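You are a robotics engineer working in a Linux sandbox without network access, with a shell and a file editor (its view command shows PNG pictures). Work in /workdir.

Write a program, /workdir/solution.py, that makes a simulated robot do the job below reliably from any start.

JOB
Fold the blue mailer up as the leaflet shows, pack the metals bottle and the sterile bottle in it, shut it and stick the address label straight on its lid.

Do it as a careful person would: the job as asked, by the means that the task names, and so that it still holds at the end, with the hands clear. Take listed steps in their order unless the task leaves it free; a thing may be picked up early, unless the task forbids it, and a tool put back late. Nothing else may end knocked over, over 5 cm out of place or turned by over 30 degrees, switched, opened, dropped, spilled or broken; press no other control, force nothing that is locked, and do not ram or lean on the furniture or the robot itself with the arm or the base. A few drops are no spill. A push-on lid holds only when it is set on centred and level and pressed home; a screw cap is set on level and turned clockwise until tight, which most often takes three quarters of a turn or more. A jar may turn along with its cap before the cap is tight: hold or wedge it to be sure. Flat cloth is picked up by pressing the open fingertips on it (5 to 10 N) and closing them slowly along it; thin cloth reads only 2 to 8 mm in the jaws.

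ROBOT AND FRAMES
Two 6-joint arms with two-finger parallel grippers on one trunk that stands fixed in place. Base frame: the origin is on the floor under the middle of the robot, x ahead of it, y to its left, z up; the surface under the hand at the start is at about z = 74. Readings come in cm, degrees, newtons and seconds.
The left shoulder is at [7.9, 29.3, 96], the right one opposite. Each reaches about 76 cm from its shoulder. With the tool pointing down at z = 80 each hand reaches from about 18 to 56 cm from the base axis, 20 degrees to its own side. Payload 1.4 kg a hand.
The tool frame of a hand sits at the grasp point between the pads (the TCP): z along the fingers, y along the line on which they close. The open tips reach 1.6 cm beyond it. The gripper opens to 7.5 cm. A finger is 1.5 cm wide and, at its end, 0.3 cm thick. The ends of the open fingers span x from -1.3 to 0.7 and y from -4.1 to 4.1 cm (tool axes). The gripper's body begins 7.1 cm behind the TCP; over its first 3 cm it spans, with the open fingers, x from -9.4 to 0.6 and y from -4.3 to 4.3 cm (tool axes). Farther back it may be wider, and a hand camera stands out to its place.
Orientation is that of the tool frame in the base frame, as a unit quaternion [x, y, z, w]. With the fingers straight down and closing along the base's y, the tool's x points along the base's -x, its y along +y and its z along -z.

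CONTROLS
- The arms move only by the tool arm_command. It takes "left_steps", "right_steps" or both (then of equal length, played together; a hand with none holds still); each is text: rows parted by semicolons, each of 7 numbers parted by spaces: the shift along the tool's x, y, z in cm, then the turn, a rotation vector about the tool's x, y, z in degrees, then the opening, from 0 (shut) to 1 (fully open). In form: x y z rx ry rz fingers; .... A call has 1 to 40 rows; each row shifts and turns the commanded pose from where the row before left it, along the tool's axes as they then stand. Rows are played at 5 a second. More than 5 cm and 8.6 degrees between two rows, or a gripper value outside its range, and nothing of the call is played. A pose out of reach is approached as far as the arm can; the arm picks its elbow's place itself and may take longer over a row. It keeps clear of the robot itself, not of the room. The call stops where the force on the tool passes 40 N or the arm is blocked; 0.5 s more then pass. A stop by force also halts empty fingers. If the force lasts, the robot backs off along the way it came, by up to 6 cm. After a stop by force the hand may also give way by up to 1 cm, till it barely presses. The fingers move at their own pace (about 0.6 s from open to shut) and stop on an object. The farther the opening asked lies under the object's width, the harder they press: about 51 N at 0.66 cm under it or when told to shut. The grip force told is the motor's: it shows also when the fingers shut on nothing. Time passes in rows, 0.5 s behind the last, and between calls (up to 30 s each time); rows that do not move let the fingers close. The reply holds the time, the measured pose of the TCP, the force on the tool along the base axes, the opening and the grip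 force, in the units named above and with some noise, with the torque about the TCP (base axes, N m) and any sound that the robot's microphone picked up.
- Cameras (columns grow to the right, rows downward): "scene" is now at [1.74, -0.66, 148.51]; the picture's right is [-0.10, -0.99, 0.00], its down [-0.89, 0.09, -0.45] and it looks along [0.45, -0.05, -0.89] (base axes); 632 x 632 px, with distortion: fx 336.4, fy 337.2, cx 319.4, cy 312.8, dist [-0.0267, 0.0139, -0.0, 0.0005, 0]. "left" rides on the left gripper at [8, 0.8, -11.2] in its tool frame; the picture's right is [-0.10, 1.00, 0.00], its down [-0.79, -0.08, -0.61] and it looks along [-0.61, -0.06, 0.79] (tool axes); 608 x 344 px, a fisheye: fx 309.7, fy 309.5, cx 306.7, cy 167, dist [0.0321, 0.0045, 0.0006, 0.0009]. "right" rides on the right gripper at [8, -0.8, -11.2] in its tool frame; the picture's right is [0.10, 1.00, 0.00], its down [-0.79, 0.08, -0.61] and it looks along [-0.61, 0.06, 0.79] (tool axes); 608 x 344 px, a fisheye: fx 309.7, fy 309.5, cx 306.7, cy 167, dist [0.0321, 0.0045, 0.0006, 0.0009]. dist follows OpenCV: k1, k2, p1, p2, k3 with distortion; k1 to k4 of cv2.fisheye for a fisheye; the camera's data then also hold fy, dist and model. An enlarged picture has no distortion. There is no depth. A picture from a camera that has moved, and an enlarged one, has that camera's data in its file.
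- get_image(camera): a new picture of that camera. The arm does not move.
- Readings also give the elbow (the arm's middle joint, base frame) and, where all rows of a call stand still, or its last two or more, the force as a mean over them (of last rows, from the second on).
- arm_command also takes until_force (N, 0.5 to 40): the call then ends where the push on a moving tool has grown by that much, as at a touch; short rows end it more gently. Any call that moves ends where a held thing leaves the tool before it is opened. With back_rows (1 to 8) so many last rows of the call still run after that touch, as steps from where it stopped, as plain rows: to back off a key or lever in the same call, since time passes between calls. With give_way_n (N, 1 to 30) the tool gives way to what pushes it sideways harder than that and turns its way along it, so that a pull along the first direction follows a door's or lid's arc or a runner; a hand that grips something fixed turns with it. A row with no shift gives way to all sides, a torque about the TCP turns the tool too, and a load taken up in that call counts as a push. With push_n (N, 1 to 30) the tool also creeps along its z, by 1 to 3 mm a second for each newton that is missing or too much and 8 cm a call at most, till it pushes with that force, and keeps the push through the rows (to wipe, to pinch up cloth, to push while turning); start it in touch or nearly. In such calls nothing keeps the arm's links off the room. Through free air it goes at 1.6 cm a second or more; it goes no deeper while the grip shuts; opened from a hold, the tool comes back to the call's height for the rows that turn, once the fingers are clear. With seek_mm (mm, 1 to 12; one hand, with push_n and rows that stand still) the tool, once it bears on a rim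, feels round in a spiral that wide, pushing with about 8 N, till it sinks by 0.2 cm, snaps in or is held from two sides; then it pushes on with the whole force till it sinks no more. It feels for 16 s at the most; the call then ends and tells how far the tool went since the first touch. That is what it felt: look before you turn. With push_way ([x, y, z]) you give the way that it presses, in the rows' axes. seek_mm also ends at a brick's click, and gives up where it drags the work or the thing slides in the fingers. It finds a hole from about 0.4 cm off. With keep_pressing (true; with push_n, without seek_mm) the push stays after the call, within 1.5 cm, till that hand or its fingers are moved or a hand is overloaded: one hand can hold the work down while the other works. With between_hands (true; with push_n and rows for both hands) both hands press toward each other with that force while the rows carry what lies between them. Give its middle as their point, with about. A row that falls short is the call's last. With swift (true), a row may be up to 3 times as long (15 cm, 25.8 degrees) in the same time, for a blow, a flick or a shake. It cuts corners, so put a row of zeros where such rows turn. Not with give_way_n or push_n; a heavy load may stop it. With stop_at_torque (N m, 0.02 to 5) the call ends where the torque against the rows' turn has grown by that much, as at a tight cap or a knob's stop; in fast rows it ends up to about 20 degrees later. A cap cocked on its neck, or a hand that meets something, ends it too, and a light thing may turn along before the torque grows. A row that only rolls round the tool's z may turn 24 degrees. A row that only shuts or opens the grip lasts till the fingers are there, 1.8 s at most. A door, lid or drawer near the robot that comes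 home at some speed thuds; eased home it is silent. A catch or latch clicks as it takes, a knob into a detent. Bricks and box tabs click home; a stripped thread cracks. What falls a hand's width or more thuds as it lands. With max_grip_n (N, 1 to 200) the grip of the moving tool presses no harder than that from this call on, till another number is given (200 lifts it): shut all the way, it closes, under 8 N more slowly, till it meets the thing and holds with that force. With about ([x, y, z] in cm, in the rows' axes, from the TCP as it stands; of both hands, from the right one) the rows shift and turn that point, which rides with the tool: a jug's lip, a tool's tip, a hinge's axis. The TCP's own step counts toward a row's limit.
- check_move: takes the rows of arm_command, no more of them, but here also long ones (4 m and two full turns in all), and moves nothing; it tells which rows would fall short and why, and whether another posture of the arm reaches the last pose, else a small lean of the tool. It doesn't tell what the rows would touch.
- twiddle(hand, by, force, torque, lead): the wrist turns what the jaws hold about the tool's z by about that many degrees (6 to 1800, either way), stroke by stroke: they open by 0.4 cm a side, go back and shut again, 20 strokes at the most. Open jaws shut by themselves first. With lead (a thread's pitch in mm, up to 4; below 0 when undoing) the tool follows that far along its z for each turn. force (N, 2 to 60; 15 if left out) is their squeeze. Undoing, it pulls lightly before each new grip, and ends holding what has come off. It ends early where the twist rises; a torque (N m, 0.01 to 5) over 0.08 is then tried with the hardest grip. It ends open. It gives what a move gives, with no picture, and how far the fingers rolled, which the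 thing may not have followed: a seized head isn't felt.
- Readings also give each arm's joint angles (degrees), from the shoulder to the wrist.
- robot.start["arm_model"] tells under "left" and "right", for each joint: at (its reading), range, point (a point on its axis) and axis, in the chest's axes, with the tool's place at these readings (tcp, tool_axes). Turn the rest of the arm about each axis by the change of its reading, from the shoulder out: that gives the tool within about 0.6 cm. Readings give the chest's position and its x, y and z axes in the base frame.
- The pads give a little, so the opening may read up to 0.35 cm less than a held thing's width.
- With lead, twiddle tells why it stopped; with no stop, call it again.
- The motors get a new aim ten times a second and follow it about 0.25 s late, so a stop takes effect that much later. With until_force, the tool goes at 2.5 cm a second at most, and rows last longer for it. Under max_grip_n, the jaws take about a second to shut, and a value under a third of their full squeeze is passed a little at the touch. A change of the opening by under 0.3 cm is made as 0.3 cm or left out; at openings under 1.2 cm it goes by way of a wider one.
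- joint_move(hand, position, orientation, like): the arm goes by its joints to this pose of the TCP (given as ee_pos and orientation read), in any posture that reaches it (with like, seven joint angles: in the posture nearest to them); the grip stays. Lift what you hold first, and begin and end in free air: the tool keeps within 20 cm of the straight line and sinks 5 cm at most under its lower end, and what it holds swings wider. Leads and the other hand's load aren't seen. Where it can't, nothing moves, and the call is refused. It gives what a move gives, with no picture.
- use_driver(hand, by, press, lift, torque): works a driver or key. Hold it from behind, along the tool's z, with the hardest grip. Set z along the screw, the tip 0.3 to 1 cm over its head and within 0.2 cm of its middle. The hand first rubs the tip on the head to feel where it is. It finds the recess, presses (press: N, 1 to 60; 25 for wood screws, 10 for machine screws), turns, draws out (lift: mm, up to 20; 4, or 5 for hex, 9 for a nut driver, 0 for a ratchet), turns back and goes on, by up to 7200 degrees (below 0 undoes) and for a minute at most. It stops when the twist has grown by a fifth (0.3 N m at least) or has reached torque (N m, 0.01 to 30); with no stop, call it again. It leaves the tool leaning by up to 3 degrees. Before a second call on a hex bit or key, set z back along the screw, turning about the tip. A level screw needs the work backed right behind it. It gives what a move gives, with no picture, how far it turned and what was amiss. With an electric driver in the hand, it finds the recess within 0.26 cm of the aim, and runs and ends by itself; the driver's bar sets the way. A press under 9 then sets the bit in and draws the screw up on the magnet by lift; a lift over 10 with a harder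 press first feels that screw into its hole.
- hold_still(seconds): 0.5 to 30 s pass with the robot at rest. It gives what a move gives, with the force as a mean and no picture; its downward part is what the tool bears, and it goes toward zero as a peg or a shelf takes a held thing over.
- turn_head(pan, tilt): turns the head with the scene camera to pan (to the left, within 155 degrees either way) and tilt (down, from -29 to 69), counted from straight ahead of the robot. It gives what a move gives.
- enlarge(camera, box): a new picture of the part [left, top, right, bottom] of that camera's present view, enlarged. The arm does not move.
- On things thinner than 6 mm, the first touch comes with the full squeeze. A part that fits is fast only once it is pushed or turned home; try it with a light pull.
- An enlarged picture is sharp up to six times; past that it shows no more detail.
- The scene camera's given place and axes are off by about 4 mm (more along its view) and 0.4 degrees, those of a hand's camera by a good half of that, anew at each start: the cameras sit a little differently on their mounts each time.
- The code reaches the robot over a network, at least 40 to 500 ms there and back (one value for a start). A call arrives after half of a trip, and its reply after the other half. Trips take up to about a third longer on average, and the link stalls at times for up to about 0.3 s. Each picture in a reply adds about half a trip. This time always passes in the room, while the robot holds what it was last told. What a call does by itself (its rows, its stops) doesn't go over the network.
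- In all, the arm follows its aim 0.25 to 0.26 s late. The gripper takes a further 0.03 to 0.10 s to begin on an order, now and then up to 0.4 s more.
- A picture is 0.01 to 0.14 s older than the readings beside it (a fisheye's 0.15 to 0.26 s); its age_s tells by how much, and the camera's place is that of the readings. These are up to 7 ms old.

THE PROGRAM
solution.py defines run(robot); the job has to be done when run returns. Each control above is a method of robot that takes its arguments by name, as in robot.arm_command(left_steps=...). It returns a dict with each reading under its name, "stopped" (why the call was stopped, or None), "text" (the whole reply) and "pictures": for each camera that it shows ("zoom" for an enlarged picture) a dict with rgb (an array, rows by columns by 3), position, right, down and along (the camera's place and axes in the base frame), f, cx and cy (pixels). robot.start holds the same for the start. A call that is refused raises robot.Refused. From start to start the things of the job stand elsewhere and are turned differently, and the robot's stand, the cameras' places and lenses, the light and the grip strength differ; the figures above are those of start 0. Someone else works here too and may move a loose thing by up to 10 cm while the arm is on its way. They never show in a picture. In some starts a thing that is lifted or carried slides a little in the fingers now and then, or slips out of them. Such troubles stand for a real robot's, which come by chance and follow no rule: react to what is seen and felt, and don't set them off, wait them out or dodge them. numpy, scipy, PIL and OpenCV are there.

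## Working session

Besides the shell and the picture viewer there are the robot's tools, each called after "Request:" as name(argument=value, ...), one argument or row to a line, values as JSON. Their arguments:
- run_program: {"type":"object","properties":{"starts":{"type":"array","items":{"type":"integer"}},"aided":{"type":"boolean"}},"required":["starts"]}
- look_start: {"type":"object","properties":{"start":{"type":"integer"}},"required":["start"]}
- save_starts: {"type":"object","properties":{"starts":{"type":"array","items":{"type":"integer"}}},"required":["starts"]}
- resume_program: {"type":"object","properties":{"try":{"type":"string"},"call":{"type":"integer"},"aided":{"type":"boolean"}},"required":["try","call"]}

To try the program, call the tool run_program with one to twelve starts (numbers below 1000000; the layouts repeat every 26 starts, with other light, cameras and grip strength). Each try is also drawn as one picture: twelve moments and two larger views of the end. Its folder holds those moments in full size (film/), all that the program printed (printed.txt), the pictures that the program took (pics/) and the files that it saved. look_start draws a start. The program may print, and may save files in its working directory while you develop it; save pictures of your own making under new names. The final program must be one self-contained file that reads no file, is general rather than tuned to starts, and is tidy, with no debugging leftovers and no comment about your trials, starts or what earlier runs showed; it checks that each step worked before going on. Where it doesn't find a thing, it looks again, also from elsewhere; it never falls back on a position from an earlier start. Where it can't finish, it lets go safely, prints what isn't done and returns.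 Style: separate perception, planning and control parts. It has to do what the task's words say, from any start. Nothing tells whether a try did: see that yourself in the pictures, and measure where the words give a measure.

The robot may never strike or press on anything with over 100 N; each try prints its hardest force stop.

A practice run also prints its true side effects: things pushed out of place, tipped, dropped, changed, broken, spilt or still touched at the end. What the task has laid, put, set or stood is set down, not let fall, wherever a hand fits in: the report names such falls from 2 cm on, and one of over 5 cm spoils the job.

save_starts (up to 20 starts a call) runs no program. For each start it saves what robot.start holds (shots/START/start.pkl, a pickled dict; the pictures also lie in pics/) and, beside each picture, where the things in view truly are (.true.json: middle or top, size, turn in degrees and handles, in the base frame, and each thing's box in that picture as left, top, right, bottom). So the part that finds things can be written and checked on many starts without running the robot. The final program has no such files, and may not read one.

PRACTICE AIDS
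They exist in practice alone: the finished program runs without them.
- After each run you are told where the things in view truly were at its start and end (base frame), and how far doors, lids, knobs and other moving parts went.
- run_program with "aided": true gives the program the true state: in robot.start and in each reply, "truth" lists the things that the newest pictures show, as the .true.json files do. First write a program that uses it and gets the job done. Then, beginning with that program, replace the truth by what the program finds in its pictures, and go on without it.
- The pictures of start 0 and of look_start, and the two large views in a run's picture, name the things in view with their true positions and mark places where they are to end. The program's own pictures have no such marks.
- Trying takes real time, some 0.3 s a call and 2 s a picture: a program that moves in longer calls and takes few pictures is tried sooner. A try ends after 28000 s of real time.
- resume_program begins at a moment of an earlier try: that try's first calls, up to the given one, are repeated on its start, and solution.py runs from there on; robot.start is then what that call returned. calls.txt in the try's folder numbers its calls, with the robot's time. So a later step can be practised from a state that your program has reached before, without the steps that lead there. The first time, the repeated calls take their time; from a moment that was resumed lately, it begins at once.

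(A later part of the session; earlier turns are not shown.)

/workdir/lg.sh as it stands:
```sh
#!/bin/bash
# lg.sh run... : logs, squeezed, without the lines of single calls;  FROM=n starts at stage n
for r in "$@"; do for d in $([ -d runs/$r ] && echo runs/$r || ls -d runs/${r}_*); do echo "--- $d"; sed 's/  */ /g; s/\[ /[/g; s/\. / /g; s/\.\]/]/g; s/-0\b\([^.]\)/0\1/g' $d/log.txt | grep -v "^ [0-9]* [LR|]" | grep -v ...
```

```bash
cd /workdir; cat p/20_perception.py
```

```text
# ======================================================================================================
# Perception
# ======================================================================================================

class View:
    """A picture and the camera that took it."""

    BLUE = 0.21

    def __init__(self, picture, mount_error=np.zeros(6)):
        self.rgb = picture['rgb']
        self.focal = np.array([picture['f'], picture.get('fy', picture['f'])])
        self.centre = np.array([picture['cx'], picture['cy']])
        self.model, self.dist = picture.get('model'), picture.get('dist')
        axes = np.column_stack([picture['right'], picture['down'], picture['along']])
        self.given = np.array(picture['position'], float), Rotation.from_matrix(axes).as_matrix()
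        self.pose = self.corrected(mount_error)
        self.smooth = cv2.GaussianBlur(self.rgb.astype(np.float32), (0, 0), 1.0)
        red, _, blue = self.smooth.transpose(2, 0, 1)
        self.blueness = (blue - red) / (blue + red + 12)
        self.brightness = self.smooth.mean(2)

    def corrected(self, error):
        """The camera's pose after a shift and a turn along its own axes."""
        position, axes = self.given
        return position + axes @ error[:3], axes @ turn_of(error[3:])

    def project(self, points, pose=None):
        position, axes = pose or self.pose
        local = (np.asarray(points, float) - position) @ axes
        across, depth, k = local[..., :2], local[..., 2:], self.dist
        if self.model == 'fisheye':
            radius = np.linalg.norm(across, axis=-1, keepdims=True) + 1e-9
            angle = np.arctan2(radius, depth)
            flat = across / radius * angle * np.polyval([*k[3::-1], 1], angle ** 2)
        else:
            flat = across / np.maximum(depth, 1e-3)
            if self.model:
                square = np.minimum((flat ** 2).sum(-1, keepdims=True), 4)
                tangential = np.array([k[3], k[2]])
                flat = (flat * (np.polyval([k[4], k[1], k[0], 1], square) + 2 * (flat @ tangential)[..., None])
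                        + tangential * square)
        return flat * self.focal + self.centre

    @staticmethod
    def sample(image, pixels, outside=np.nan):
        return map_coordinates(image, [pixels[..., 1], pixels[..., 0]], order=1, cval=outside)

    def from_above(self, corner, size, step, height=TABLE):
        """The picture on a level plane, indexed by x and y, and the point that each of its pixels shows."""
        x, y = np.meshgrid(*(corner[i] + np.arange(0, size[i], step) for i in (0, 1)), indexing='ij')
        points = np.dstack([x, y, np.full_like(x, height)])
        return cv2.remap(self.smooth, self.project(points).astype(np.float32), None, cv2.INTER_LINEAR), points


class Rim:
    """The points on the mailer's outlines that a camera sees, and the way out of the card at each."""

    STEP = 0.5

    def __init__(self, view, mailer, pose=None, names=PANELS):
        self.view, self.pose = view, pose or view.pose
        parts = [(name, *self._outline(name)) for name in names]
        self.names = np.concatenate([[name] * len(flat) for name, flat, _, _ in parts])
        self.flat, along, self.cut = (np.concatenate([part[i] for part in parts]) for i in (1, 2, 3))
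        points = self.points(mailer)
        pixels = view.project(points, self.pose)
        tangent = view.project(self.points(mailer, self.flat + 0.05 * along), self.pose) - pixels
        self.length = np.linalg.norm(tangent, axis=1) + 1e-9
        normal = tangent[:, ::-1] * (1, -1) / self.length[:, None]
        beyond = self.points(mailer, self.flat + 0.3 * along[:, ::-1] * (1, -1))
        self.normal = normal * np.sign(((view.project(beyond, self.pose) - pixels) * normal).sum(1))[:, None]
        self.length /= np.median(self.length)
        self.pixels = pixels
        inside = np.all((pixels > 3) & (pixels < np.array(view.rgb.shape[1::-1]) - 4), axis=1)
        nearer = mailer.first_hit(self.pose[0], points) < 1 - 0.25 / np.linalg.norm(points - self.pose[0], axis=1)
        self.on_silhouette = np.isinf(mailer.first_hit(self.pose[0], beyond))
        self.keep(inside & ~nearer & (self.length > 0.25))

    @staticmethod
    @functools.cache
    def _outline(name):
        """Points round a flat panel, anticlockwise, with the outline's direction and whether it is a cut edge."""
        corners = np.array(PANELS[name][3], float)
        corners = corners[::int(np.sign(cv2.contourArea(corners.astype(np.float32), oriented=True)))]
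        points, along = [], []
        for a, b in zip(corners, np.roll(corners, -1, 0)):
            count = int(np.linalg.norm(b - a) / Rim.STEP)
            points += [a + (b - a) * (i + 0.5) / count for i in range(count)]
            along += [unit(b - a)] * count
        points, along = np.array(points).reshape(-1, 2), np.array(along).reshape(-1, 2)
        neighbour = panel_at(points + 0.12 * along[:, ::-1] * (1, -1))
        joined = [i for i, other in enumerate(PANELS)
                  if name == PANELS[other][0] or other == PANELS[name][0] or {name, other} == {'base', 'back'}]
        return points, along, ~np.isin(neighbour, joined)

    def keep(self, chosen):
        for field in ('names', 'flat', 'cut', 'length', 'normal', 'pixels', 'on_silhouette'):
            setattr(self, field, getattr(self, field)[chosen])

    def points(self, mailer, flat=None):
        """The points in the base frame, each on that face of the card which is turned to the camera."""
        flat = self.flat if flat is None else flat
        points = np.empty((len(flat), 3))
        for name in set(self.names):
            own = self.names == name
            normal = mailer.axes @ mailer.normal(name)
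            points[own] = mailer.placed(name, flat[own])
            points[own] += normal * CARD / 2 * np.sign(normal @ (self.pose[0] - points[own][0]))
        return points

    def match_silhouette(self, reach):
        """Keeps the points of the silhouette near which the blue ends in the picture, and notes where."""
        self.keep(self.on_silhouette)
        offsets = np.arange(-reach - 3, reach + 3.01, 0.5)
        lines = self.pixels[:, None] + self.normal[:, None] * offsets[:, None]
        blue, bright = (View.sample(image, lines) for image in (self.view.blueness, self.view.brightness))
        fall = np.nan_to_num(blue[:, 4:-8] - blue[:, 8:-4])
        rows, best = np.arange(len(lines)), np.clip(fall.argmax(1), 1, fall.shape[1] - 2)
        before, peak, after = (fall[rows, best + i] for i in (-1, 0, 1))
        fraction = np.clip((before - after) / np.minimum(2 * (before - 2 * peak + after), -1e-6), -1, 1)
        self.pixels = self.pixels + self.normal * (offsets[best + 6] + fraction / 2)[:, None]
        found = ((peak > 0.08) & (blue[rows, best] > View.BLUE) & (blue[rows, best + 12] < View.BLUE)
                 & (bright[rows, best + 12] > bright[rows, best]))
        self.keep(found)
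        return found.mean() if len(found) else 0.0

    def misfit(self, points, pose):
        """How many pixels each point lies outside its match."""
        return ((self.view.project(points, pose) - self.pixels) * self.normal).sum(1)


def robust(misfits, scale=1.0):
    """Residuals whose squares grow only slowly for outliers."""
    return np.sign(misfits) * np.sqrt(np.log1p((misfits / scale) ** 2))


class MailerFinder:
    """Fits the mailer's place and its crease angles to one picture of the head camera.

    Other blue is given as the points on the table's plane that it covers in the picture; these count for nothing.
    """

    def __init__(self, view, other_blue):
        self.view = view
        self.shrink = 1.0
        self.blue = self.counted = None
        self.clear = np.ones(view.blueness.shape, np.uint8)
        for pixel in view.project(other_blue, view.given).astype(int).tolist():
            cv2.circle(self.clear, pixel, int(view.focal[0] / 180) + 1, 0, -1)
        logs = np.log(view.smooth + 8)
        self.gradient = np.dstack([cv2.Sobel(logs, -1, *order, scale=1 / 8) for order in ((1, 0), (0, 1))])

    def _prepare(self, mailer, cell, anywhere=False):
        """Makes a small picture of the blue patches at the mailer, with pixels of about that many cm."""
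        distance = np.linalg.norm(mailer.origin - self.view.pose[0])
        self.shrink = min(1.0, distance / self.view.focal[0] / cell)
        blue = cv2.morphologyEx((self.view.blueness > View.BLUE).astype(np.uint8), cv2.MORPH_OPEN, np.ones((3, 3)))
        outlines, _ = cv2.findContours(cv2.morphologyEx(blue, cv2.MORPH_CLOSE, np.ones((9, 9))), cv2.RETR_EXTERNAL,
                                       cv2.CHAIN_APPROX_SIMPLE)
        drawn = cv2.convexHull(self.view.project(mailer.cloud()).astype(np.int32))
        patches = [line for line in outlines if cv2.contourArea(line) > 15 * (self.view.focal[0] / distance) ** 2
                   and (anywhere or cv2.intersectConvexConvex(drawn, cv2.convexHull(line))[0] > cv2.contourArea(line) / 4)]
        self.blue, self.counted = (cv2.resize(mask.astype(np.float32), None, fx=self.shrink, fy=self.shrink, interpolation=cv2.INTER_AREA)
                                   for mask in (cv2.drawContours(0 * blue, patches, -1, 1, -1) * self.clear, self.clear))

    def silhouette(self, mailer):
        picture = np.zeros(self.blue.shape, np.uint8)
        for name in PANELS:
            corners = (self.view.project(mailer.outline(name)) + 0.5) * self.shrink - 0.5
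            cv2.fillPoly(picture, [np.round(corners * 16).astype(np.int32)], 1, shift=4)
        return picture * self.counted

    def overlap(self, mailer):
        drawn = self.silhouette(mailer)
        return np.minimum(drawn, self.blue).sum() / max(1.0, np.maximum(drawn, self.blue).sum())

    def stray(self, mailer):
        """The share of the blue that lies well outside the mailer; hands that hide some of it add nothing."""
        self._prepare(mailer, 0.3)
        return (self.blue * (1 - cv2.dilate(self.silhouette(mailer), np.ones((9, 9))))).sum() / max(1.0, self.blue.sum())

    def _shifted_onto_blue(self, mailer, reach):
        pad = int(reach * self.shrink * self.view.focal[0] / np.linalg.norm(mailer.origin - self.view.pose[0])) + 1
        fits = cv2.matchTemplate(np.pad(self.blue, pad), self.silhouette(mailer), cv2.TM_CCORR)
        shift = (np.array(cv2.minMaxLoc(fits)[3]) - pad) / self.shrink
        pixels = self.view.project(mailer.origin + np.array([0 * X, X, Y]))
        move = np.linalg.solve((pixels[1:] - pixels[0]).T, shift)
        return mailer.moved(*(mailer.origin[:2] + move), mailer.yaw)

    def search(self, guess, reach, turn):
        """The place within that reach and turn of a guess where the mailer covers the blue best."""
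        self._prepare(guess, 0.6, anywhere=True)
        turned = [guess.moved(*guess.origin[:2], guess.yaw + change) for change in np.arange(-turn, turn + 1, 6)]
        found = [self._shifted_onto_blue(self._shifted_onto_blue(mailer, reach), 3) for mailer in turned]
        return max(found, key=self.overlap)

    def _edge_support(self, mailer, names):
        """How well the cut edges of some panels lie on edges of the picture, in cm of length."""
        rim = Rim(self.view, mailer, names=names)
        rim.keep(rim.cut)
        spots = rim.pixels[:, None] + rim.normal[:, None] * np.arange(-2, 2.1)[:, None]
        columns, rows = np.round(spots).astype(int).transpose(2, 0, 1)
        gradient = self.gradient[rows, columns].reshape(*rows.shape, 2, 3)
        across = np.linalg.norm(np.einsum('nkic,ni->nkc', gradient, rim.normal), axis=2)
        strength = across ** 3 / ((gradient ** 2).sum((2, 3)) + 1e-9)
        return ((np.clip(strength.max(1, initial=0) / 0.06, 0, 1) - 0.4) * np.minimum(rim.length, 1)).sum() * Rim.STEP

    def scan(self, mailer, name, angles):
        """The mailer with that one of the angles at a crease which explains the picture best."""
        carried = [other for other in PANELS if name in lineage(other)]
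        area = (np.linalg.norm(mailer.origin - self.view.pose[0]) / self.view.focal[0] / self.shrink) ** 2

        def worth(state):
            wrong = np.abs(self.silhouette(state) - self.blue).sum() * area
            return self._edge_support(state, carried) - wrong - abs(state.angles[name] - mailer.angles[name]) / 100

        return max((mailer.folded({name: angle}) for angle in angles), key=worth)

    def refine(self, mailer, spreads, reaches=(8, 4, 3)):
        """Moves the silhouette onto the picture's; spreads tells which creases may turn, and about how far."""
        names, first = list(spreads), mailer
        spread = np.array([5, 5, 20, *spreads.values()], float)

        def state(values):
            return Mailer(*(first.origin[:2] + values[:2]), first.yaw + values[2],
                          first.angles | {name: first.angles[name] + change for name, change in zip(names, values[3:])})

        values = np.zeros(len(spread))
        for reach in reaches:
            rim = Rim(self.view, state(values))
            rim.match_silhouette(reach)
            values = least_squares(lambda v: np.r_[robust(rim.misfit(rim.points(state(v)), None), reach / 3), v / spread],
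                                   values, x_scale=spread, max_nfev=6).x
        return state(values)

    def fit(self, guess, ranges, locked=()):
        """The mailer as the picture shows it, and how well it fits; ranges gives the angles that creases may have."""
        def scanned(mailer, step):
            self._prepare(mailer, 0.2)
            for name, (low, high) in ranges.items():
                mailer = self.scan(mailer, name, np.r_[mailer.angles[name], np.arange(low, high + 1, step)])
            return mailer

        spreads = {name: 3.0 for name, angle in guess.angles.items() if angle and name not in locked} | dict.fromkeys(ranges, 8.0)
        self._prepare(guess, 0.2)
        mailer = self.refine(scanned(guess, 6), spreads)
        if self.overlap(mailer) < 0.95:
            moved = self.refine(scanned(self.search(guess, 14, 60), 6), spreads)
            mailer = max(mailer, moved, key=self.overlap)
        mailer = scanned(mailer, 3)
        refined = self.refine(mailer, spreads)
        if self.overlap(refined) > self.overlap(mailer) - 0.02:
            mailer = refined
        return mailer, self.overlap(mailer)


def fit_lid(view, mailer):
    """The mailer with the angles of lid and tuck flap that a hand camera's picture from the side shows."""
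    shrink, reach = 0.5, 7
    weights = np.where(view.blueness > View.BLUE, 1, -1).astype(np.float32)
    weights[115:, :235] = weights[115:, 375:] = weights[255:] = 0
    weights = np.pad(cv2.resize(weights, None, fx=shrink, fy=shrink, interpolation=cv2.INTER_AREA), reach)

    def worth(state):
        drawn = np.zeros(np.subtract(weights.shape, 2 * reach), np.uint8)
        for name in PANELS:
            cv2.fillPoly(drawn, [np.round(view.project(state.outline(name)) * shrink * 16).astype(np.int32)], 1, shift=4)
        return cv2.matchTemplate(weights, drawn.astype(np.float32), cv2.TM_CCORR).max()

    def best(lids, tucks):
        return max((mailer.folded({'lid': lid, 'tuck': tuck}) for lid, tuck in grid(lids, tucks)), key=worth)

    rough = best(np.arange(-18, 91, 6), np.arange(0, 100, 12)).angles
    return best(rough['lid'] + np.arange(-4.5, 5, 1.5), rough['tuck'] + np.arange(-12, 13, 3))


class Sighting:
    """A hand camera's picture of the flat blank, with the state of the arm that held the camera."""

    def __init__(self, view, arm):
        self.view, self.hand, self.chain = view, arm.hand, arm.chain
        self.q, self.sense, self.load = arm.q.copy(), arm.sense.copy(), arm.chain.load(arm.q)
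        (tcp, axes), (position, camera) = arm.reading, view.given
        self.mount = (position - tcp) @ axes, axes.T @ camera
        self.rim = None

    def camera(self, errors):
        tcp, axes = self.chain.pose(self.q + errors.slack(self.load, self.sense))
        return tcp + errors.base + axes @ (self.mount[0] + errors.shift), axes @ errors.turn @ self.mount[1]

    def match(self, blank, errors):
        """Finds the blank's outline in the picture; tells whether that worked."""
        position, axes = self.camera(errors)

        def pose(change):
            return position + change[:3], axes @ turn_of(change[3:])

        rim = Rim(self.view, blank, (position, axes))
        rim.keep(rim.on_silhouette)
        if len(rim.names) < 40:
            return False
        points = rim.points(blank)
        blue = cv2.GaussianBlur((self.view.blueness > View.BLUE).astype(np.float32), (0, 0), 4)

        def contrast(change):
            pixels = self.view.project(points, pose(change))
            return np.nansum(View.sample(blue, pixels - 6 * rim.normal) - View.sample(blue, pixels + 6 * rim.normal))

        change = max((np.array([0, 0, 0, *turn]) for turn in itertools.product(range(-9, 10), range(-9, 10), (-5, 0, 5))),
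                     key=contrast)
        for reach in (16, 10, 6, 3):
            rim = Rim(self.view, blank, pose(change))
            share = rim.match_silhouette(reach)
            points = rim.points(blank)
            change = least_squares(lambda c: np.r_[robust(rim.misfit(points, pose(c)), reach / 4), c / (1, 1, 1, 6, 6, 6)],
                                   change).x
        self.rim = rim
        return len(points) >= 40 and share > 0.45 and np.median(np.abs(rim.misfit(points, pose(change)))) < 0.7


def fit_arm(blank, sightings):
    """The arm's errors that fit its pictures of the flat blank best, and each picture's misfit in pixels."""
    points = [sighting.rim.points(blank) for sighting in sightings]

    def misfits(values):
        errors = Errors(values)
        return [sighting.rim.misfit(seen, sighting.camera(errors)) for sighting, seen in zip(sightings, points)]

    values = Errors.USUAL
    for scale in (20.0, 5.0, 1.5):
        values = least_squares(lambda v: np.r_[robust(np.concatenate(misfits(v)), scale) / 3, (v - Errors.USUAL) / Errors.SPREAD],
                               values, x_scale=Errors.SPREAD, max_nfev=10).x
    return Errors(values), [np.median(np.abs(misfit)) for misfit in misfits(values)]


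def fit_head(view, blank):
    """The head camera's error on its mount, as the known shape of the flat blank shows it."""
    spread = np.array([.35, .35, .6, .35, .35, .35, 2, 2, 3])
    rim = Rim(view, blank)
    rim.match_silhouette(5)
    places = blank.local(rim.points(blank))

    def misfit(values):
        mailer = blank.moved(*(np.r_[blank.origin[:2], blank.yaw] + values[6:]))
        return np.r_[robust(rim.misfit(mailer.world(places), view.corrected(values[:6])), 1.5) / 3, values / spread]

    return least_squares(misfit, np.zeros(9), x_scale=spread).x[:6]


def table_edge(view):
    """How far ahead the table's near edge is: coming from the table, the first line on which the colour changes."""
    picture, points = view.from_above((13, -40), (35, 80), 0.25)
    colour = np.log(picture + 8)
    bare = (colour[..., 2] - colour[..., 0] < View.BLUE) & (picture.min(2) > 0)
    change = np.abs(colour[3:] - colour[:-3]).max(2)
    change = np.array([np.percentile(line[seen], 35) if seen.any() else 0 for line, seen in zip(change, bare[3:] & bare[:-3])])
    farthest = np.flatnonzero(change > min(0.06, change.max() / 2)).max()
    row = max(range(max(0, farthest - 4), farthest + 1), key=lambda i: change[i])
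    return points[row + 1, 0, 0]


def table_colour(view):
    """The logarithm of the bare table's colour."""
    picture = view.from_above((38, -50), (24, 100), 1)[0].reshape(-1, 3)
    picture = picture[picture[:, 2] < 1.4 * picture[:, 0]]
    return np.log(np.median(picture[picture[:, 1] > 0.7 * np.percentile(picture[:, 1], 70)], axis=0) + 8)


def find_leaflet(view):
    """Points on the table's plane along the foot of the leaflet, a white board that leans back, and behind its blue figures."""
    picture, points = view.from_above((48, -35), (62, 95), 0.4)
    red, green, blue = (np.log(picture + 8) - table_colour(view)).transpose(2, 0, 1)
    white = ((red - green > 0.025) & (red + 4 * (red - green) > 0.22)).astype(np.uint8)
    white = cv2.morphologyEx(cv2.morphologyEx(white, cv2.MORPH_CLOSE, np.ones((3, 3))), cv2.MORPH_OPEN, np.ones((3, 3)))
    board = np.zeros_like(white)
    for outline in cv2.findContours(white, cv2.RETR_EXTERNAL, cv2.CHAIN_APPROX_SIMPLE)[0]:
        patch = cv2.morphologyEx(cv2.drawContours(0 * white, [outline], -1, 1, -1), cv2.MORPH_CLOSE, np.ones((1, 41)))
        if patch[blue - red > 0.4].sum() > 30:
            board |= patch
    feet = [points[column.argmax(), i] for i, column in enumerate(board.T) if i % 5 == 0 and column.any()]
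    return np.reshape(feet, (-1, 3)), points[(board > 0) & (blue - red > 0.3)]


def outline_marks(image, weight, half_width, ends, height, margins):
    """Marks for a level rectangle that is higher in an image than what lies round it."""
    marks = []
    for margin, sign in itertools.product(margins, (1, -1)):
        us = np.linspace(0.4 - half_width, half_width - 0.4, int(3 * half_width))
        vs = np.linspace(ends[0] + 0.4, ends[1] - 0.4, int(1.5 * (ends[1] - ends[0])))
        inset = sign * margin
        points = np.vstack([grid((inset - half_width, half_width - inset), vs, [height]),
                            grid(us, (ends[0] + inset, ends[1] - inset), [height])])
        marks.append((image, sign * weight / len(margins), points))
    return marks


def fit_marks(view, marks, guess, reach, turn):
    """The frame near a guess in which marks fit a picture best, and how well they do.

    Each mark is an image, a weight and places in the frame; it scores the image's mean over these places.
    """
    def worth(poses):
        turns, origins = np.exp(1j * np.radians(poses[:, 2:])), poses[:, :2] @ [[1], [1j]]
        total = 0
        for image, weight, places in marks:
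            flat = origins + turns * (places[:, :2] @ [1, 1j])
            points = np.dstack([flat.real, flat.imag, np.broadcast_to(TABLE + places[:, 2], flat.shape)])
            total += weight * View.sample(image, view.project(points), 0).mean(1)
        return total

    shifts, turns = np.arange(-reach, reach + 0.01, 0.5), np.arange(-turn, turn + 0.01, 10)
    poses = guess.pose + grid(shifts, shifts, turns)
    for size in (0.5, 0.2, 0.08):
        poses = poses[worth(poses).argmax()] + grid(*[np.linspace(-size, size, 7)] * 3) * (1, 1, 20)
    worths = worth(poses)
    return Frame(*poses[worths.argmax()]), worths.max()


def tint(picture, channel):
    """How much one colour channel stands out over the other two, from 0 to 1."""
    colour = np.log(picture + 8)
    return np.clip((colour[..., channel] - np.delete(colour, channel, -1).max(-1) - 0.08) / 0.15, 0, 1)


CAP_CHANNEL = {'metals bottle': 0, 'sterile bottle': 1}


def spot_bottles(view, name):
    """Roughly where a bottle may be, likeliest first: patches that have the colour of its cap."""
    picture, points = view.from_above((14, -60), (66, 120), 0.3, TABLE + 2.5)
    strength = cv2.GaussianBlur(tint(picture, CAP_CHANNEL[name]), (0, 0), 3)
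    while strength.max() > 0.2:
        point = points.reshape(-1, 3)[strength.argmax()]
        yield Frame(*point[:2], 0)
        strength[np.linalg.norm(points - point, axis=2) < 6] = 0


def fit_bottle(view, name, guess, reach=4.0, turn=180):
    """The frame of a lying bottle, with v toward its cap; None if the picture doesn't show it there."""
    colour, bright = tint(view.smooth, CAP_CHANNEL[name]), np.log(view.brightness + 8)
    marks = [(colour, 1.0, grid((-.8, 0, .8), (2.5, 2.9, 3.3), [2.8])),
             (colour, 0.6, grid((-1.1, -.4, .4, 1.1), (.6, 1.1), [BOTTLE])),
             (colour, -1.5, grid((-1.3, 0, 1.3), (-3, -2, -1, 0), [BOTTLE])),
             (colour, -0.5, grid((-1.9, 1.9), (.5, 1.2, 2.9), [BOTTLE])),
             *outline_marks(bright, 1.5, 1.6, (-3.45, 1.55), BOTTLE, (0.2, 0.45))]
    frame, worth = fit_marks(view, marks, guess, reach, turn)
    return frame if worth > 0.9 else None


def spot_labels(view, edge):
    """Roughly where the label may be, likeliest first: white patches that jut out over the edge of a dark block."""
    picture, points = view.from_above((edge, -65), (60, 130), 0.5, TABLE + FEEDER_TOP)
    red, _, blue = (np.log(picture + 8) - table_colour(view)).transpose(2, 0, 1).astype(np.float32)
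    light = np.clip(red, -0.3, 0.2)
    dark = np.clip(-red, 0, 0.5) * (blue - red < 0.4) * (picture.min(2) > 0)
    around = grid(*[np.arange(-12, 12.1, 0.5)] * 2)

    def mean(image, part):
        return cv2.filter2D(image, -1, (part / part.sum()).reshape(49, 49), borderType=cv2.BORDER_CONSTANT)

    def worth(yaw):
        u, v = (around @ rot(Z, yaw)[:2, :2]).T
        beside = (abs(u) > 3.4) & (abs(u) < 5.5) & (v > -0.5) & (v < 4)
        feeder = [mean(dark, part) for part in (beside & (u > 0), beside & (u < 0), (abs(u) < 5.5) & (v > 4.6) & (v < 9.5))]
        return np.min(feeder, axis=0) + mean(light, (abs(u) < 2.6) & (abs(v) < 3.8))

    yaws = np.arange(0, 360, 10)
    worths = np.array([worth(yaw) for yaw in yaws])
    while worths.max() > 0.25:
        turn, *cell = np.unravel_index(worths.argmax(), worths.shape)
        yield Frame(*points[tuple(cell)][:2], yaws[turn])
        worths[:, np.linalg.norm(points - points[tuple(cell)], axis=2) < 8] = 0


def fit_label(view, guess, height, slope=0.0, reach=2.0, turn=20):
    """The frame of the label near a guess; None if the picture doesn't show it there.

    A label in the hand slopes down along its v, and only the middle parts of its long edges count.
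    """
    light = np.log(view.smooth[..., 0] + 8)
    marks = [(image, weight, places[np.abs(places[:, 1]) < (2.5 if slope else 5)] @ rot(X, slope) + height * Z)
             for image, weight, places in outline_marks(light, 1, 2.83, (-4.05, 4.05), 0, (0.06, 0.15, 0.4))]
    frame, _ = fit_marks(view, marks, guess, reach, turn)
    inside, outside = (View.sample(light, view.project(frame.world(places)), 0) for _, _, places in marks[2::3])
    return frame if np.mean(inside - outside > 0.1) > 0.8 else None
```

```bash
cd /workdir; sed -n 420,800p p/30_planning.py
```

```text
        """Aims that lead to the panel, push it round, let it come back gently, and lead away."""
        name, keys = self.name(hand), np.array(self.keys, float)
        _, crease, away, _ = PANELS[name]
        now, last = mailer.angles[name], keys[-1, 0]

        def aim(angle, torque):
            u, v, *lean = [np.interp(angle, keys[:, 0], column) for column in keys[:, 1:].T]
            state, axes, spot = mailer.folded({name: angle}), attitude(hand, *lean), np.array([SIDE[hand] * u, v])
            place = behind_panel(state, name, spot, axes)
            place[2] = max(place[2], standoff(axes, Z) + 0.35)
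            return mailer.aim(place, axes, 0, torque / ((spot - crease) @ away) * state.normal(name))

        rest, binding = max(rest_after(last), now), 18 * (name in ('front', 'back'))
        forth = [aim(a, crease_torque(name, a, now) + np.interp(a, (126, 148), (0, binding)))
                 for a in np.r_[np.arange(min(keys[0, 0], now - 3), last - 2, 6), last]]
        back = [aim(a, 0.7 * crease_torque(name, a, rest)) for a in np.arange(last - 6, min(rest - 8, last - 7), -6)]
        return shifted(mailer, hand, forth[0], self.before), forth, back, shifted(mailer, hand, back[-1], self.after)

    def needs(self, mailer, hand):
        before, forth, _, after = self.aims(mailer.resting_on('base'), hand)
        return {hand: [before[-1], *forth[::5], forth[-1], after[-1]],
                OTHER[hand]: [self.pin(mailer, OTHER[hand]).but(push=-self.force * Z)]}


BACK_UP = Fold('back', [(8, 11.3, 16, 55, 15, 0), (30, 10, 15.5, 55, 10, 0), (50, 8, 14.5, 55, 0, 0), (80, 7, 12, 58, -10, 0),
                        (108, 6.5, 10.5, 55, -10, 0)],
               [(4, 0, 8), (4, 0, 0)], [(2, 1, -0.5), (10, 1, 0)], flat_pin(1, -2.3, 4.5, 38, 20), 20, 2, 1)
FRONT_OVER = Fold('front', [(8, 5.5, -10.1, 20, 25, 90), (45, 5.5, -9.6, 25, 25, 90), (72, 5.5, -9.2, 30, 24, 88),
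                            (96, 5.5, -8.5, 32, 18, 85), (130, 5.5, -8.5, 35, 5, 80), (164, 5.5, -8.9, 35, 0, 75)],
                  [(0, -1.8, 9), (0, -1.8, 1), (0, -1.8, 0)], [(0, -1.5, 0), (3, -1.5, 8)], flat_pin(3, 2.2, 4, 35), 20, 2, 0.8)
BACK_OVER = Fold('back', [(44, 7.5, 14.5, 55, 0, 0), (80, 6.5, 13, 58, -10, 0), (110, 6.5, 11.5, 55, -10, 0),
                          (134, 6.5, 9.6, 50, -10, 0), (154, 6.5, 9.2, 45, -10, 0)],
                 [(8, 0, 8), (8, 0, 0)], [(2, 1, 0), (11, 1, 3)], flat_pin(16.2, 0, 7.5, 38), 30, 2, 1)
BACK_EAR = Fold('back ear', [(-38, 13.4, 7.2, 50, 10, 0), (0, 13, 7.2, 50, 5, 0), (35, 13, 7.2, 50, 5, -15),
                             (70, 13, 7.2, 50, 20, -30), (105, 13, 7.2, 50, 40, -45), (150, 13, 7.2, 42, 50, -60)],
                [(7, 0, 10), (4, 0, 2)], [(3, 0, 2), (8, 0, 9)])
FRONT_EAR = Fold('front ear', [(-50, 13, -7.4, 20, 25, 50), (0, 13, -7.4, 25, 30, 45), (35, 13, -7.4, 32, 32, 45),
                               (70, 13, -7.4, 40, 30, 35), (105, 13, -7.4, 45, 22, 40), (150, 13, -7.5, 46, 8, 58)],
                 [(0, -3, 10), (-0.5, -2.2, 0.5)], [(3, 0, 2), (8, 0, 9)])
TUCK = Fold('tuck', [(-30, -1, 23.7, 55, -10, 0), (40, -1, 23.7, 55, -10, 0), (80, -1, 23.5, 52, -5, 0), (110, -1, 23.2, 48, 4, 0)],
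            [(4, 2, 5), (0, 0, 0)], [(4, 1, 5)], lead=4, braced=True)


FRONT_ON_TABLE = 11.9


class Prising:
    """Lifts the edge of a flat flap: one finger stands just behind its crease, the other takes the edge up."""

    def __init__(self, mailer, hand, flap):
        side = SIDE[hand]
        self.mailer, self.hand = mailer, hand
        crease, self.outward, self.width, self.upright, behind, squeeze, self.press, self.grip = {
            'front': ((side * 2.8, -5.3, 0), -Y, 5.0, attitude(hand, 10, 0, 90), 1.4, 0.5, 26, 16),
            'back': ((side * 11.0, 5.3, 0), Y, 4.8, attitude(hand, 0, 0, 90), 1.4, 0.5, 24, 14),
            'back ear': ((side * 9.35, 7.3, 0), side * X, 4.95, attitude(hand, 0, 20, 0), 1.2, 0.7, 20, 12),
        }[flap]
        self.foot = crease - behind * self.outward + Z * (CARD + standoff(self.upright, Z))
        self.span, self.shut = self.width + behind, self.width - squeeze

    def aim(self, tilt, spread=0.0, height=0.0, press=0.0, gap=None, load=0.5):
        """Spread is the room between the edge and the outer finger; load is that finger's share of the press."""
        lift, span = rot(np.cross(self.outward, Z), tilt), self.span + spread
        aim = self.mailer.aim(self.foot + height * Z + lift @ self.outward * span / 2, lift @ self.upright,
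                              span if gap is None else gap, -press * Z)
        aim.twist = np.cross(self.mailer.axes @ lift @ self.outward * span * (load - 0.5), aim.push)
        return aim

    def needs(self, top):
        return {self.hand: [self.aim(-1, 0.6), self.aim(top / 2), self.aim(top)]}


class SideWall:
    """Rolls one side wall over its ears and locks it, with the hand of that side.

    The other hand holds the mailer by its front wall, and tilts it to let the fingers under the flat flap.
    """

    TILT = 9

    def __init__(self, mailer, hand):
        self.mailer, self.hand, self.side = mailer, hand, SIDE[hand]

    def _leading(self, keys):
        """Each key holds the place (u, v, w) of the finger that leads the flap, the lean, the gap and the push."""
        return [by_finger(self.mailer, (self.side * u, v, w), across(self.hand, lean, np.interp(lean, (0, 68), (28, 22))), gap,
                          -self.side * X, (-self.side * inward, 0, up)) for u, v, w, lean, gap, inward, up in keys]

    def wedge(self):
        """Shut fingers go under the flap and push the outer wall up against the ears."""
        keys = [(23, 1.4, 0, 0), (17.2, 1.3, 0, 0), (16.2, 1.3, 0.6, 0.4), (15.2, 1.3, 0.8, 0.6), (14.3, 1.5, 1.5, 1.5),
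                (13.5, 2, 1.5, 1.5), (12.6, 2.6, 1, 1), (11.6, 3.3, 1.2, 0.7), (10.7, 3.8, 1.4, 0.3)]
        return self._leading([(u, 0.5, w, 58, 0, inward, up) for u, w, inward, up in keys])

    def roll(self):
        """The leading finger bears close to the two top creases and draws away from them, so that both get bent."""
        return self._leading([(14, 0.5, 6.9, 56, 4.5, 0, 0), (10.6, 0.3, 6.5, 56, 3, 1, 0), (9.5, 0, 6.6, 56, 3.4, 2, 0),
                              (8.5, -0.3, 6.7, 56, 3.8, 3, -1), (7.6, -0.6, 6.3, 56, 4.2, 2, -2), (7, -1, 5.2, 42, 3.9, 2, -3),
                              (7, -1, 3.7, 26, 3.35, 1, -3), (7.6, -1, 2.6, 13, 2.45, 1, -3), (8.4, -1, 2, -3, 1.6, 0.5, -3)])

    def rocked(self, lean, twist=0.0):
        """Shut jaws on the doubled wall. Leaned out they draw the inner wall up; leaned in they draw its tabs down."""
        axes = across(self.hand, lean)
        aim = self.mailer.aim(np.array([self.side * 9.3, -1.7, 3.3]) + 1.5 * axes[:, 2], axes, 0, -12 * Z)
        aim.twist = self.mailer.way(0, self.side * twist, 0)
        return aim

    def needs(self):
        other = OTHER[self.hand]
        return {self.hand: self.wedge()[::3] + self.roll()[::2] + [self.rocked(-18)],
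                other: [on_front_wall(self.mailer, other, 0, tilt) for tilt in (0, self.TILT)]}


def astride_lid(mailer, hand, out, before, gap, push=(0, 0, 0)):
    """Jaws that come from the side; the front fingertip is so far out from the wing's crease and before the lid."""
    lean = mailer.angles['back'] + mailer.angles['lid'] - 90
    place = mailer.on('lid', SIDE[hand] * (8.76 + out), 16, before)
    axes = rot(X, lean) @ attitude(hand, np.interp(out, (-1, 2), (72, 62)), 0, 90)
    return by_finger(mailer, place, axes, gap, -Y, push)


def beside_lid(mailer, hand):
    """Where open jaws are just clear of a flat wing, on their way to the lid."""
    return astride_lid(mailer, hand, 5, 3, 6).but(3 * Z)


def wing_wrap(mailer, hand, radius=2.2):
    """Aims on which the front finger takes a wing round its crease till the jaws could pinch it to the lid."""
    aims = [astride_lid(mailer, hand, 2.4, -behind, 5.5) for behind in (3.4, 2.7, 2, 1.4, 0.7)]
    for angle in range(0, 141, 14):
        normal = mailer.folded({hand + ' wing': angle}).normal(hand + ' wing')
        force = crease_torque(hand + ' wing', angle, 0) / np.interp(angle, (30, 80), (radius, 1.3 * radius))
        gap = np.interp(angle, (100, 140), (5.5, 2.6))
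        aims.append(astride_lid(mailer, hand, radius * cos(angle), radius * sin(angle), gap, force * normal))
    return aims


def lid_flap_needs(mailer, hand):
    """The aims for the two wings, and for the tuck flap if this hand folds it."""
    needs = {each: [beside_lid(mailer, each), *wing_wrap(mailer, each)[::5]] for each in HANDS}
    return needs | {hand: needs[hand] + TUCK.needs(mailer, hand)[hand]}


def side_view(mailer, hand):
    """A place from which the hand's camera looks along the lid's crease."""
    return mailer.aim((SIDE[hand] * 22, 0, 17), attitude(hand, 54, 0, 90), JAW)


BACKSTOP_APPROACH = [(8, 3, 3), (0, 1, 1.2), (0, 0, 1)]


def backstop(mailer, hand):
    """Open jaws flat against the back wall, with the lower fingertip standing on the table."""
    return by_finger(mailer, (SIDE[hand] * 3.5, 6.0, 0.25), attitude(hand, 60), 5, -Z)


class Shutting:
    """The fingertips straddle the tuck flap's crease, lead the flap in behind the front wall and press the lid home."""

    ALONG = 4.3
    LEAN = 30

    def __init__(self, mailer, hand):
        self.mailer, self.hand, self.u = mailer, hand, -SIDE[hand] * self.ALONG
        self.lid, self.tuck = mailer.angles['lid'] + mailer.angles['back'] - 90, min(66, mailer.angles['tuck'])

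    def _state(self, lid, tuck):
        return self.mailer.folded({'lid': lid + 90 - self.mailer.angles['back'], 'tuck': tuck})

    def _straddling(self, lid, tuck, front_off=0.0, rear_off=0.0, share=0.0):
        """The fingers are so far off the tuck flap and the lid; the hand gives a share of the push that bends the flap."""
        state = self._state(lid, tuck)
        front, normal = state.on('tuck', self.u, 23.4, -0.2 - front_off), state.normal('lid')
        levers = [np.cross(X, front - state.on(name, *PANELS[name][1]))[1:] for name in ('lid', 'tuck')]
        torques = [crease_torque(name, state.angles[name], self.mailer.angles[name]) for name in ('lid', 'tuck')]
        back, up = np.linalg.solve(levers, torques)
        tilt = max(np.interp(lid, (0, 45), (20, 10)), lid - 42)
        rear = state.on('lid', self.u, 17, -0.2 - rear_off)
        gap = np.clip((rear - front) @ normal / (rot(X, tilt) @ Y @ normal), 2.5, 5.5)
        return by_finger(self.mailer, front, attitude(self.hand, self.LEAN, tilt, 90), gap, -Y, (0, share * back, up))

    def bending(self):
        """With the jaws close about the tuck flap's crease, the fingers have the lever to bend the lid for the first time."""
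        def aim(lid, off=0.0, load=0.0):
            state = self._state(lid, self.tuck + 8 * load)
            push = load * np.array([0, -np.interp(lid, (0, 25), (1, 0)), -np.interp(lid, (0, 25, 60), (4.5, 3, 1.5))])
            return by_finger(self.mailer, state.on('tuck', 0, 22.3, -0.3 - off), attitude(self.hand, self.LEAN, 0, 90), 3, -Y, push)

        forth = [aim(lid, 0, 1) for lid in np.linspace(self.lid + 4, 64, 8)]
        return [aim(self.lid, 1.5).but(4 * Z), aim(self.lid, 1.5)], forth, [aim(52, 0, 0.5), aim(40), aim(30, 1), aim(30, 1).but(5 * Z)]

    def approach(self):
        near = self._straddling(self.lid, self.tuck, 2, 1)
        return [near.but(3 * Z), near]

    def leading(self):
        """Stretches of aims: the front finger bends the tuck flap, the jaws take it and the lid as a wedge and bring it down."""
        lid, tuck = self.lid, self.tuck
        keys = np.array([(lid, tuck, 0, 1, 1), (max(20, lid + 2), tuck + 6, 0, 1, 1), (max(42, lid + 2), tuck + 14, 0, 1, 1),
                         (48, 85, 0, 1, 0.9), (50, 100, 0, 0.5, 0.8), (52, 120, 0, 0, 0.5),
                         (59, 120, 0, 0, 0.1), (66, 120, 0, 0, 0), (73, 120, 0, 0, 0)])
        return [[self._straddling(*key) for key in np.linspace(a, b, 4)[1:]] for a, b in zip(keys, keys[1:])]

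    def pressing(self):
        """The rear finger stays on the lid while the front one lets the tuck flap go."""
        keys = [(74, 13, 3.8, 2.5), (78, 3, 5.5, 4), (85, 2, 7.5, 6), (90, 0, 7.5, 7), (91, 0, 7.5, 10)]
        return [by_finger(self.mailer, self._state(lid, 90).on('lid', self.u, 17.3, -0.3), attitude(self.hand, self.LEAN, tilt, 90),
                          gap, Y, -down * Z) for lid, tilt, gap, down in keys]

    def needs(self):
        other = OTHER[self.hand]
        stop = backstop(self.mailer, other)
        return {self.hand: self.approach() + [aims[-1] for aims in self.leading()[1::2]] + self.pressing()[-1:],
                other: [stop, *shifted(self.mailer, other, stop, [(5, 2, 2)])]}


# ---- Bottles and label ----

def bottle_grip(bottle, hand, lean, end=0.0, askew=0.0, tilt=0.0):
    """Open jaws about a lying bottle, leaning toward one of its ends; they may be askew and tilted across it."""
    axes = rot(Z, end + askew) @ rot(Y, tilt) @ attitude(hand, 0, lean)
    return bottle.aim(np.array([0, 0.3 if end else -0.7, 2.1 + 2.5 * abs(sin(tilt))]) + TIP * axes[:, 2], axes, 7.0)


class Carry:
    """How a hand takes a bottle to a goal: the grip, and the way as shifts from the goal, each with the hand's least lean."""

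    def __init__(self, hand, grip, goal, way):
        self.hand, self.grip, self.goal, self.way = hand, grip, goal, way

    def taking(self, bottle):
        aim = bottle_grip(bottle, self.hand, *self.grip)
        return [aim.but(-9 * aim.axes[:, 2]), aim.but(2 * Z - 2.5 * aim.axes[:, 2]), aim]

    def setting(self):
        lean, end, _, tilt = self.grip
        return [bottle_grip(self.goal, self.hand, max(lean, least), end).but(shift + 2.5 * abs(sin(tilt)) * Z, gap=0)
                for shift, least in self.way]


def plan_carry(chain, hand, bottle, goals, leans, balls):
    """The plainest grip with which a bottle can be taken to the first possible of some goals; None if there is none.

    Each goal is a frame for the bottle with the way that leads to it.
    """
    grips = sorted(itertools.product(leans, (0, 180), (0, -15, 15, -30, 30), (0, -12, 12, -24, 24)),
                   key=lambda grip: abs(grip[0] - leans[0]) / 3 + abs(grip[2]) + 2 * abs(grip[3]))

    def in_reach(aims):
        return all(room(chain, aim) > SPARE for aim in aims)

    for grip in grips:
        taking = Carry(hand, grip, None, None).taking(bottle)
        if in_reach(taking) and all(clearance(chain, hand, aim, balls) > 0.6 for aim in taking):
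            for goal, way in goals:
                carry = Carry(hand, grip, goal, way)
                if in_reach(carry.setting()):
                    return carry
    return None


LOWERING = (4.3, 0.8, 0)


def spots_aside(hand, bottle, bench, others, card, suits):
    """Goals for a bottle that are clear of some points of card and that suit it, the best first."""
    spots = grid(np.arange(max(33, bench.edge + 7), 56, 3), -SIDE[hand] * np.arange(36, 53, 4), [TABLE])
    spots = [spot for spot in spots if distance([spot], others) > 7 and cdist([spot], card).min() > 7]
    spots.sort(key=lambda spot: abs(spot[0] - 44) / 2 - abs(spot[1]) + 0.1 * np.linalg.norm(spot - bottle.origin))
    frames = (Frame(*spot[:2], yaw) for spot in spots for yaw in (-90, 90, -60, 120, -120, 60))
    return [(frame, [(height * Z, 0) for height in LOWERING]) for frame in itertools.islice(filter(suits, frames), 24)]


def spots_inside(mailer, hand, u):
    """Goals for a bottle in the mailer, either way round.

    The way leads over the side wall, before the lid's wing; the hand leans back to pass the tuck flap.
    """
    side = SIDE[hand]
    way = [(side * 20 - u, -5, 4.3, 0), (side * 15 - u, -5, 6.6, 0), (0, -4.6, 6.8, 0),
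           (0, -0.4, 6.8, 49), (0, 0, 3, 49), (0, 0, CARD, 0)]
    return [(Frame(*mailer.world((u, 0.3, 0))[:2], mailer.yaw + turn), [(mailer.way(*shift), lean) for *shift, lean in way])
            for turn in (0, 180)]


def is_inside(mailer, bottle):
    u, v, _ = mailer.local(bottle.origin)
    return mailer.angles['front'] > 70 and abs(u) < 8 and abs(v) < 4


ASIDE_LEANS = (15, 0, 30, 45)
PACKING_LEANS = (40, 34)
SLOT = 2.9


def packing_needs(mailer, hand):
    return [aim for u in (-SLOT, SLOT)
            for aim in Carry(hand, (PACKING_LEANS[0], 0, 0, 0), *spots_inside(mailer, hand, u)[0]).setting()[::2]]


class LabelGrip:
    """A pinch on the label's free end by its faces, with the hand's camera on its outer side.

    The jaws lie in a plane through that end, which rises toward the hand by the pitch and is twisted about the
    label's length. In this plane the fingers are turned by the heading.
    """

    DEPTH = 1.4
    DROOP = 6.0

    def __init__(self, hand, heading, pitch, twist=0.0):
        side = SIDE[hand]
        self.hand, self.heading, self.pitch = hand, heading, pitch
        self.along = rot(X, -pitch) @ Y
        self.axes = (rot(X, -pitch) @ rot(Y, side * twist) @ rot(Z, side * heading)
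                     @ np.column_stack([side * X, -side * Z, Y]))

    def at(self, frame, place, gap=0.0):
        """The aim that has the lower fingertip at a place; the frame's v runs along the label from its free end."""
        return by_finger(frame, np.asarray(place, float) - 0.15 * self.along, self.axes, gap, -Z)

    def taking(self, label):
        under = np.array([0, -4, FEEDER_TOP]) + self.DEPTH * self.along
        held = np.array([0, -1.65, FEEDER_TOP]) - (2.35 - self.DEPTH) * self.along
        return [self.at(label, under - (0, 3, 0.1), 3.6), self.at(label, under - (0, 0.1, 0.1), 3.6),
                self.at(label, (under + held) / 2 + (0, 0, 0.1), 1.7), self.at(label, held)]

    def peeling(self, label):
        return [self.at(label, (0, self.DEPTH - 4 + 0.45 * rise, FEEDER_TOP + rise)) for rise in (1, 6, 9)]

    def hovering(self, place):
        """Where the label's middle hangs at the first aim for laying it: its frame, its height and its slope."""
        slope = self.pitch + self.DROOP
        middle = np.array([0, 4, LID_TOP + 4]) - (8 - self.DEPTH) * self.along + (4 - self.DEPTH) * rot(X, -slope) @ Y
        return Frame(*place.world(middle)[:2], place.yaw), middle[2], slope

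    def laying(self, place):
        """Aims that set the label's far edge on the lid and then lower the held end."""
        edge, free = np.array([0, 4, LID_TOP]), 8 - self.DEPTH
        touch = edge - free * self.along
        down = [edge - free * rot(X, -slope) @ Y + (0, 0.005 * (self.pitch - slope), 0) for slope in np.linspace(self.pitch, 5, 5)[1:]]
        return [self.at(place, point) for point in [touch + 4 * Z, touch + 0.6 * Z, touch, *down]]

    def leaving(self, place):
        """Aims that open the jaws, draw the lower finger from under the label and lift the hand."""
        return [self.at(place, (0, v, LID_TOP + w), 2.2) for v, w in ((-2.6, 0.5), (-6.2, 0.5), (-6.4, 6))]


def label_grip(chain, hand, label):
    """The plainest grip with which a hand can take the label off its feeder."""
    def cost(angles):
        grip = LabelGrip(hand, *angles)
        aims = grip.taking(label)[:2] + grip.peeling(label)[-1:]
        strain = max(0, 10 - min(room(chain, aim) for aim in aims))
        return strain ** 2 + np.linalg.norm((np.array(angles) - (-10, 35, 0)) * (1, 0.6, 1.5))

    return LabelGrip(hand, *min(grid(range(-40, 31, 5), range(15, 61, 5), range(-20, 31, 5)), key=cost))


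def label_place(mailer):
    return Frame(*mailer.world(LABEL_PLACE * X)[:2], mailer.yaw)


def laying_needs(mailer, grip):
    other = OTHER[grip.hand]
    place = label_place(mailer)
    return {grip.hand: grip.laying(place)[::3] + grip.leaving(place)[1:], other: [on_label(mailer, other, v) for v in (3.2, -3.2)]}


LABEL_APPROACH = [(2, 1, 7), (0, 0, 1)]


def on_label(mailer, hand, v):
    """Nearly shut fingertips on the middle line of the label's place."""
    axes = attitude(hand, 22, 0, 90)
    return mailer.aim((LABEL_PLACE, v, LID_TOP + standoff(axes, Z)), axes, 0.6)
```

```bash
cd /workdir; for s in 108 109 111 112 114; do FROM=3 W=140 ./lg.sh 127_start$s | sed -n '/== 3/,/== 4/p' | grep -E "slide|back=|base=|push_round|---|RESET|!" ; echo; done
```

```text
 slide#100-108 3/3 -> [39 2 -88]
 look#154 (39.0 1.1 -87)d[0 -0.3]+1 ov0.97 back=19?
 push_round#177-195 left back 0.0
 look#199 (38.6 1.1 -86)d[0 -0.3]+0 ov0.98 back=54? lid=0? LBE=22 LW=21
 slide#199-207 5/5 -> [44 6 -86]
 push_round#221-236 right front 0.2
 push_round#255-271 right back 0.0
 look#275 (40.3 6.0 -88)d[-0.1 -0.2]+0 ov0.96 back=98?(91) lid=0? LBE=-9? LW=0 RBE=-16?

 !slide#133-141: stopped in row 5 (right hand): the arm was blocked (hand on something outside); 
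 !make_room#133-141: stopped in row 5 (right hand): the arm was blocked (hand on something outside); 
 look#204 (40.0 0.9 -86)d[0.4 -0.2]-1 ov0.98 back=18?
 push_round#210-228 left back 0.0
 look#232 (39.8 1.0 -85)d[0.4 -0.2]-1 ov0.98 back=53? lid=1? LBE=22 LW=20 RW=0?
 slide#232-240 4/4 -> [44 -2 -85]
 push_round#253-275 left front -0.0
 push_round#294-309 left back 0.0
 look#313 (37.9 -1.9 -90)d[0.3 -0.3]0 ov0.97 back=89? lid=0? LBE=-7? LW=15 RBE=-14?

 look#144 (37.4 2.8 -87)d[-0.8 -0.4]+0 ov0.98 back=19?
 push_round#150-168 left back 0.0
 look#172 (37.1 2.9 -86)d[-0.7 -0.4]+0 ov0.98 back=55? lid=0? LBE=21 LW=20 RBE=0?
 slide#172-180 5/5 -> [44 6 -86]
 push_round#194-207 right front 0.1
 push_round#227-241 left back 0.0
 look#245 (39.7 -1.9 -87)d[-0.7 -0.4]+0 ov0.96 back=92? lid=0? LBE=-20 LW=16 RBE=-22? RW=0

 slide#117-125 8/8 -> [42 12 -89]
 look#163 (40.9 7.0 -92)d[-0.8 -0.2]+0 ov0.97 base=19
 push_round#169-187 right back 0.0
 look#191 (40.8 7.2 -92)d[-0.4 -0.1]+0 ov0.98 back=56? lid=-7? LBE=12(21) LW=0? RBE=0(6) RW=21
 slide#191-199 3/3 -> [44 8 -92]
 push_round#212-234 right front 0.2
 push_round#253-268 right back 0.0
 look#272 (41.4 8.4 -92)d[-0.4 -0.1]0 ov0.97 back=104?(92) lid=-7? LBE=-22? RBE=-22 RW=18

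 slide#105-113 2/2 -> [42 0 -87]
 slide#127-135 6/6 -> [42 10 -87]
 look#183 (40.1 6.9 -91)d[0.2 -0.1]+1 ov0.97 back=20?
 push_round#189-207 right back 0.0
 look#211 (40.0 6.9 -92)d[0.1 -0.1]+0 ov0.98 back=52? lid=0? LBE=23(28) RBE=0(6) RW=21
 slide#211-219 4/4 -> [44 6 -92]
 push_round#232-249 right front 0.2
 push_round#268-283 right back 0.0
 look#287 (41.5 6.0 -91)d[0.1 -0.1]+1 ov0.97 back=92? lid=0? LBE=-20? LW=-1 RBE=-22 RW=15
```

```bash
cd /workdir; for s in 107 108 109 111 112 114 117 118; do FROM=3 W=110 ./lg.sh 127_start$s | sed -n '/== 3/,/== 5/p' | grep -B1 -A1 -E "^ slide" | grep -E "look|slide" | sed -E 's/d\[.*//' | tr '\n' ' ' | sed 's/look#[0-9]*//g'; echo; done; FROM=3 W=200 ./lg.sh 127_start109 | sed -n 1,26p
```

```text
  (35.1 -5.1 -92)  slide#153-161 2/2 -> [35 -4 -452]   (34.9 -4.0 -93)   (33.5 -4.8 -92)  slide#214-222 7/7 -> [44 -6 -452] 
  (41.9 2.2 -88)  slide#100-108 3/3 -> [39 2 -88]   (39.7 2.2 -88)   (38.6 1.1 -86)  slide#199-207 5/5 -> [44 6 -86]   (42.9 5.3 -88) 
  (39.8 1.0 -85)  slide#232-240 4/4 -> [44 -2 -85]   (43.5 -1.6 -83) 
  (37.1 2.9 -86)  slide#172-180 5/5 -> [44 6 -86]   (43.3 5.6 -87) 
 slide#117-125 8/8 -> [42 12 -89]   (42.2 6.9 -91)   (40.8 7.2 -92)  slide#191-199 3/3 -> [44 8 -92]   (43.8 7.9 -92) 
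 slide#105-113 2/2 -> [42 0 -87]   (41.7 0.5 -87)   (41.6 0.5 -87)  slide#127-135 6/6 -> [42 10 -87]   (41.7 7.6 -90)   (40.0 6.9 -92)  slide#211-219 4/4 -> [44 6 -92]   (43.5 6.1 -91) 
  (38.2 2.3 -88)  slide#204-212 5/5 -> [44 6 -88]   (43.3 5.4 -90) 
  (34.4 -6.0 -90)  slide#233-241 6/6 -> [44 -4 -90]   (46.3 -3.9 -66) 
--- runs/127_start109
== 3 raising the front and back walls
 STOP 141 stopped in row 5 (right hand): the arm was blocked (hand on something outside); the commanded pose is now the 
 !slide#133-141: stopped in row 5 (right hand): the arm was blocked (hand on something outside); 
 !make_room#133-141: stopped in row 5 (right hand): the arm was blocked (hand on something outside); 
 look#149 (40.7 1.6 -85)d[0.4 -0.3]0 ov0.98 
 prise#149-158 left 37
 look#160 (40.6 1.5 -85)d[0.3 -0.3]0 ov0.98 front=5?
 prise#160-169 left 37
 look#171 (40.6 1.6 -85)d[0.3 -0.2]0 ov0.98 front=16?
 prise#171-180 left 36
 look#182 (40.7 1.2 -85)d[0.3 -0.3]0 ov0.98 LBE=10
 prise#182-191 left 42
 look#193 (40.8 1.1 -86)d[0.4 -0.2]-1 ov0.98 LBE=18
 prise#193-202 left 49
 look#204 (40.0 0.9 -86)d[0.4 -0.2]-1 ov0.98 back=18?
 push_round#210-228 left back 0.0
 look#232 (39.8 1.0 -85)d[0.4 -0.2]-1 ov0.98 back=53? lid=1? LBE=22 LW=20 RW=0?
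 slide#232-240 4/4 -> [44 -2 -85]
 look#242 (43.5 -1.6 -83)d[0.4 -0.3]0 ov0.98 
 push_round#253-275 left front -0.0
 look#279 (43.4 -1.6 -83)d[0.3 -0.3]0 ov0.98 front=90?(97) LFE=-20 RFE=-20
 tow#279-286 left -> [38 -2 -90]
 look#288 (37.9 -2.0 -90)d[0.3 -0.3]0 ov0.98 
 push_round#294-309 left back 0.0
 look#313 (37.9 -1.9 -90)d[0.3 -0.3]0 ov0.97 back=89? lid=0? LBE=-7? LW=15 RBE=-14?
```

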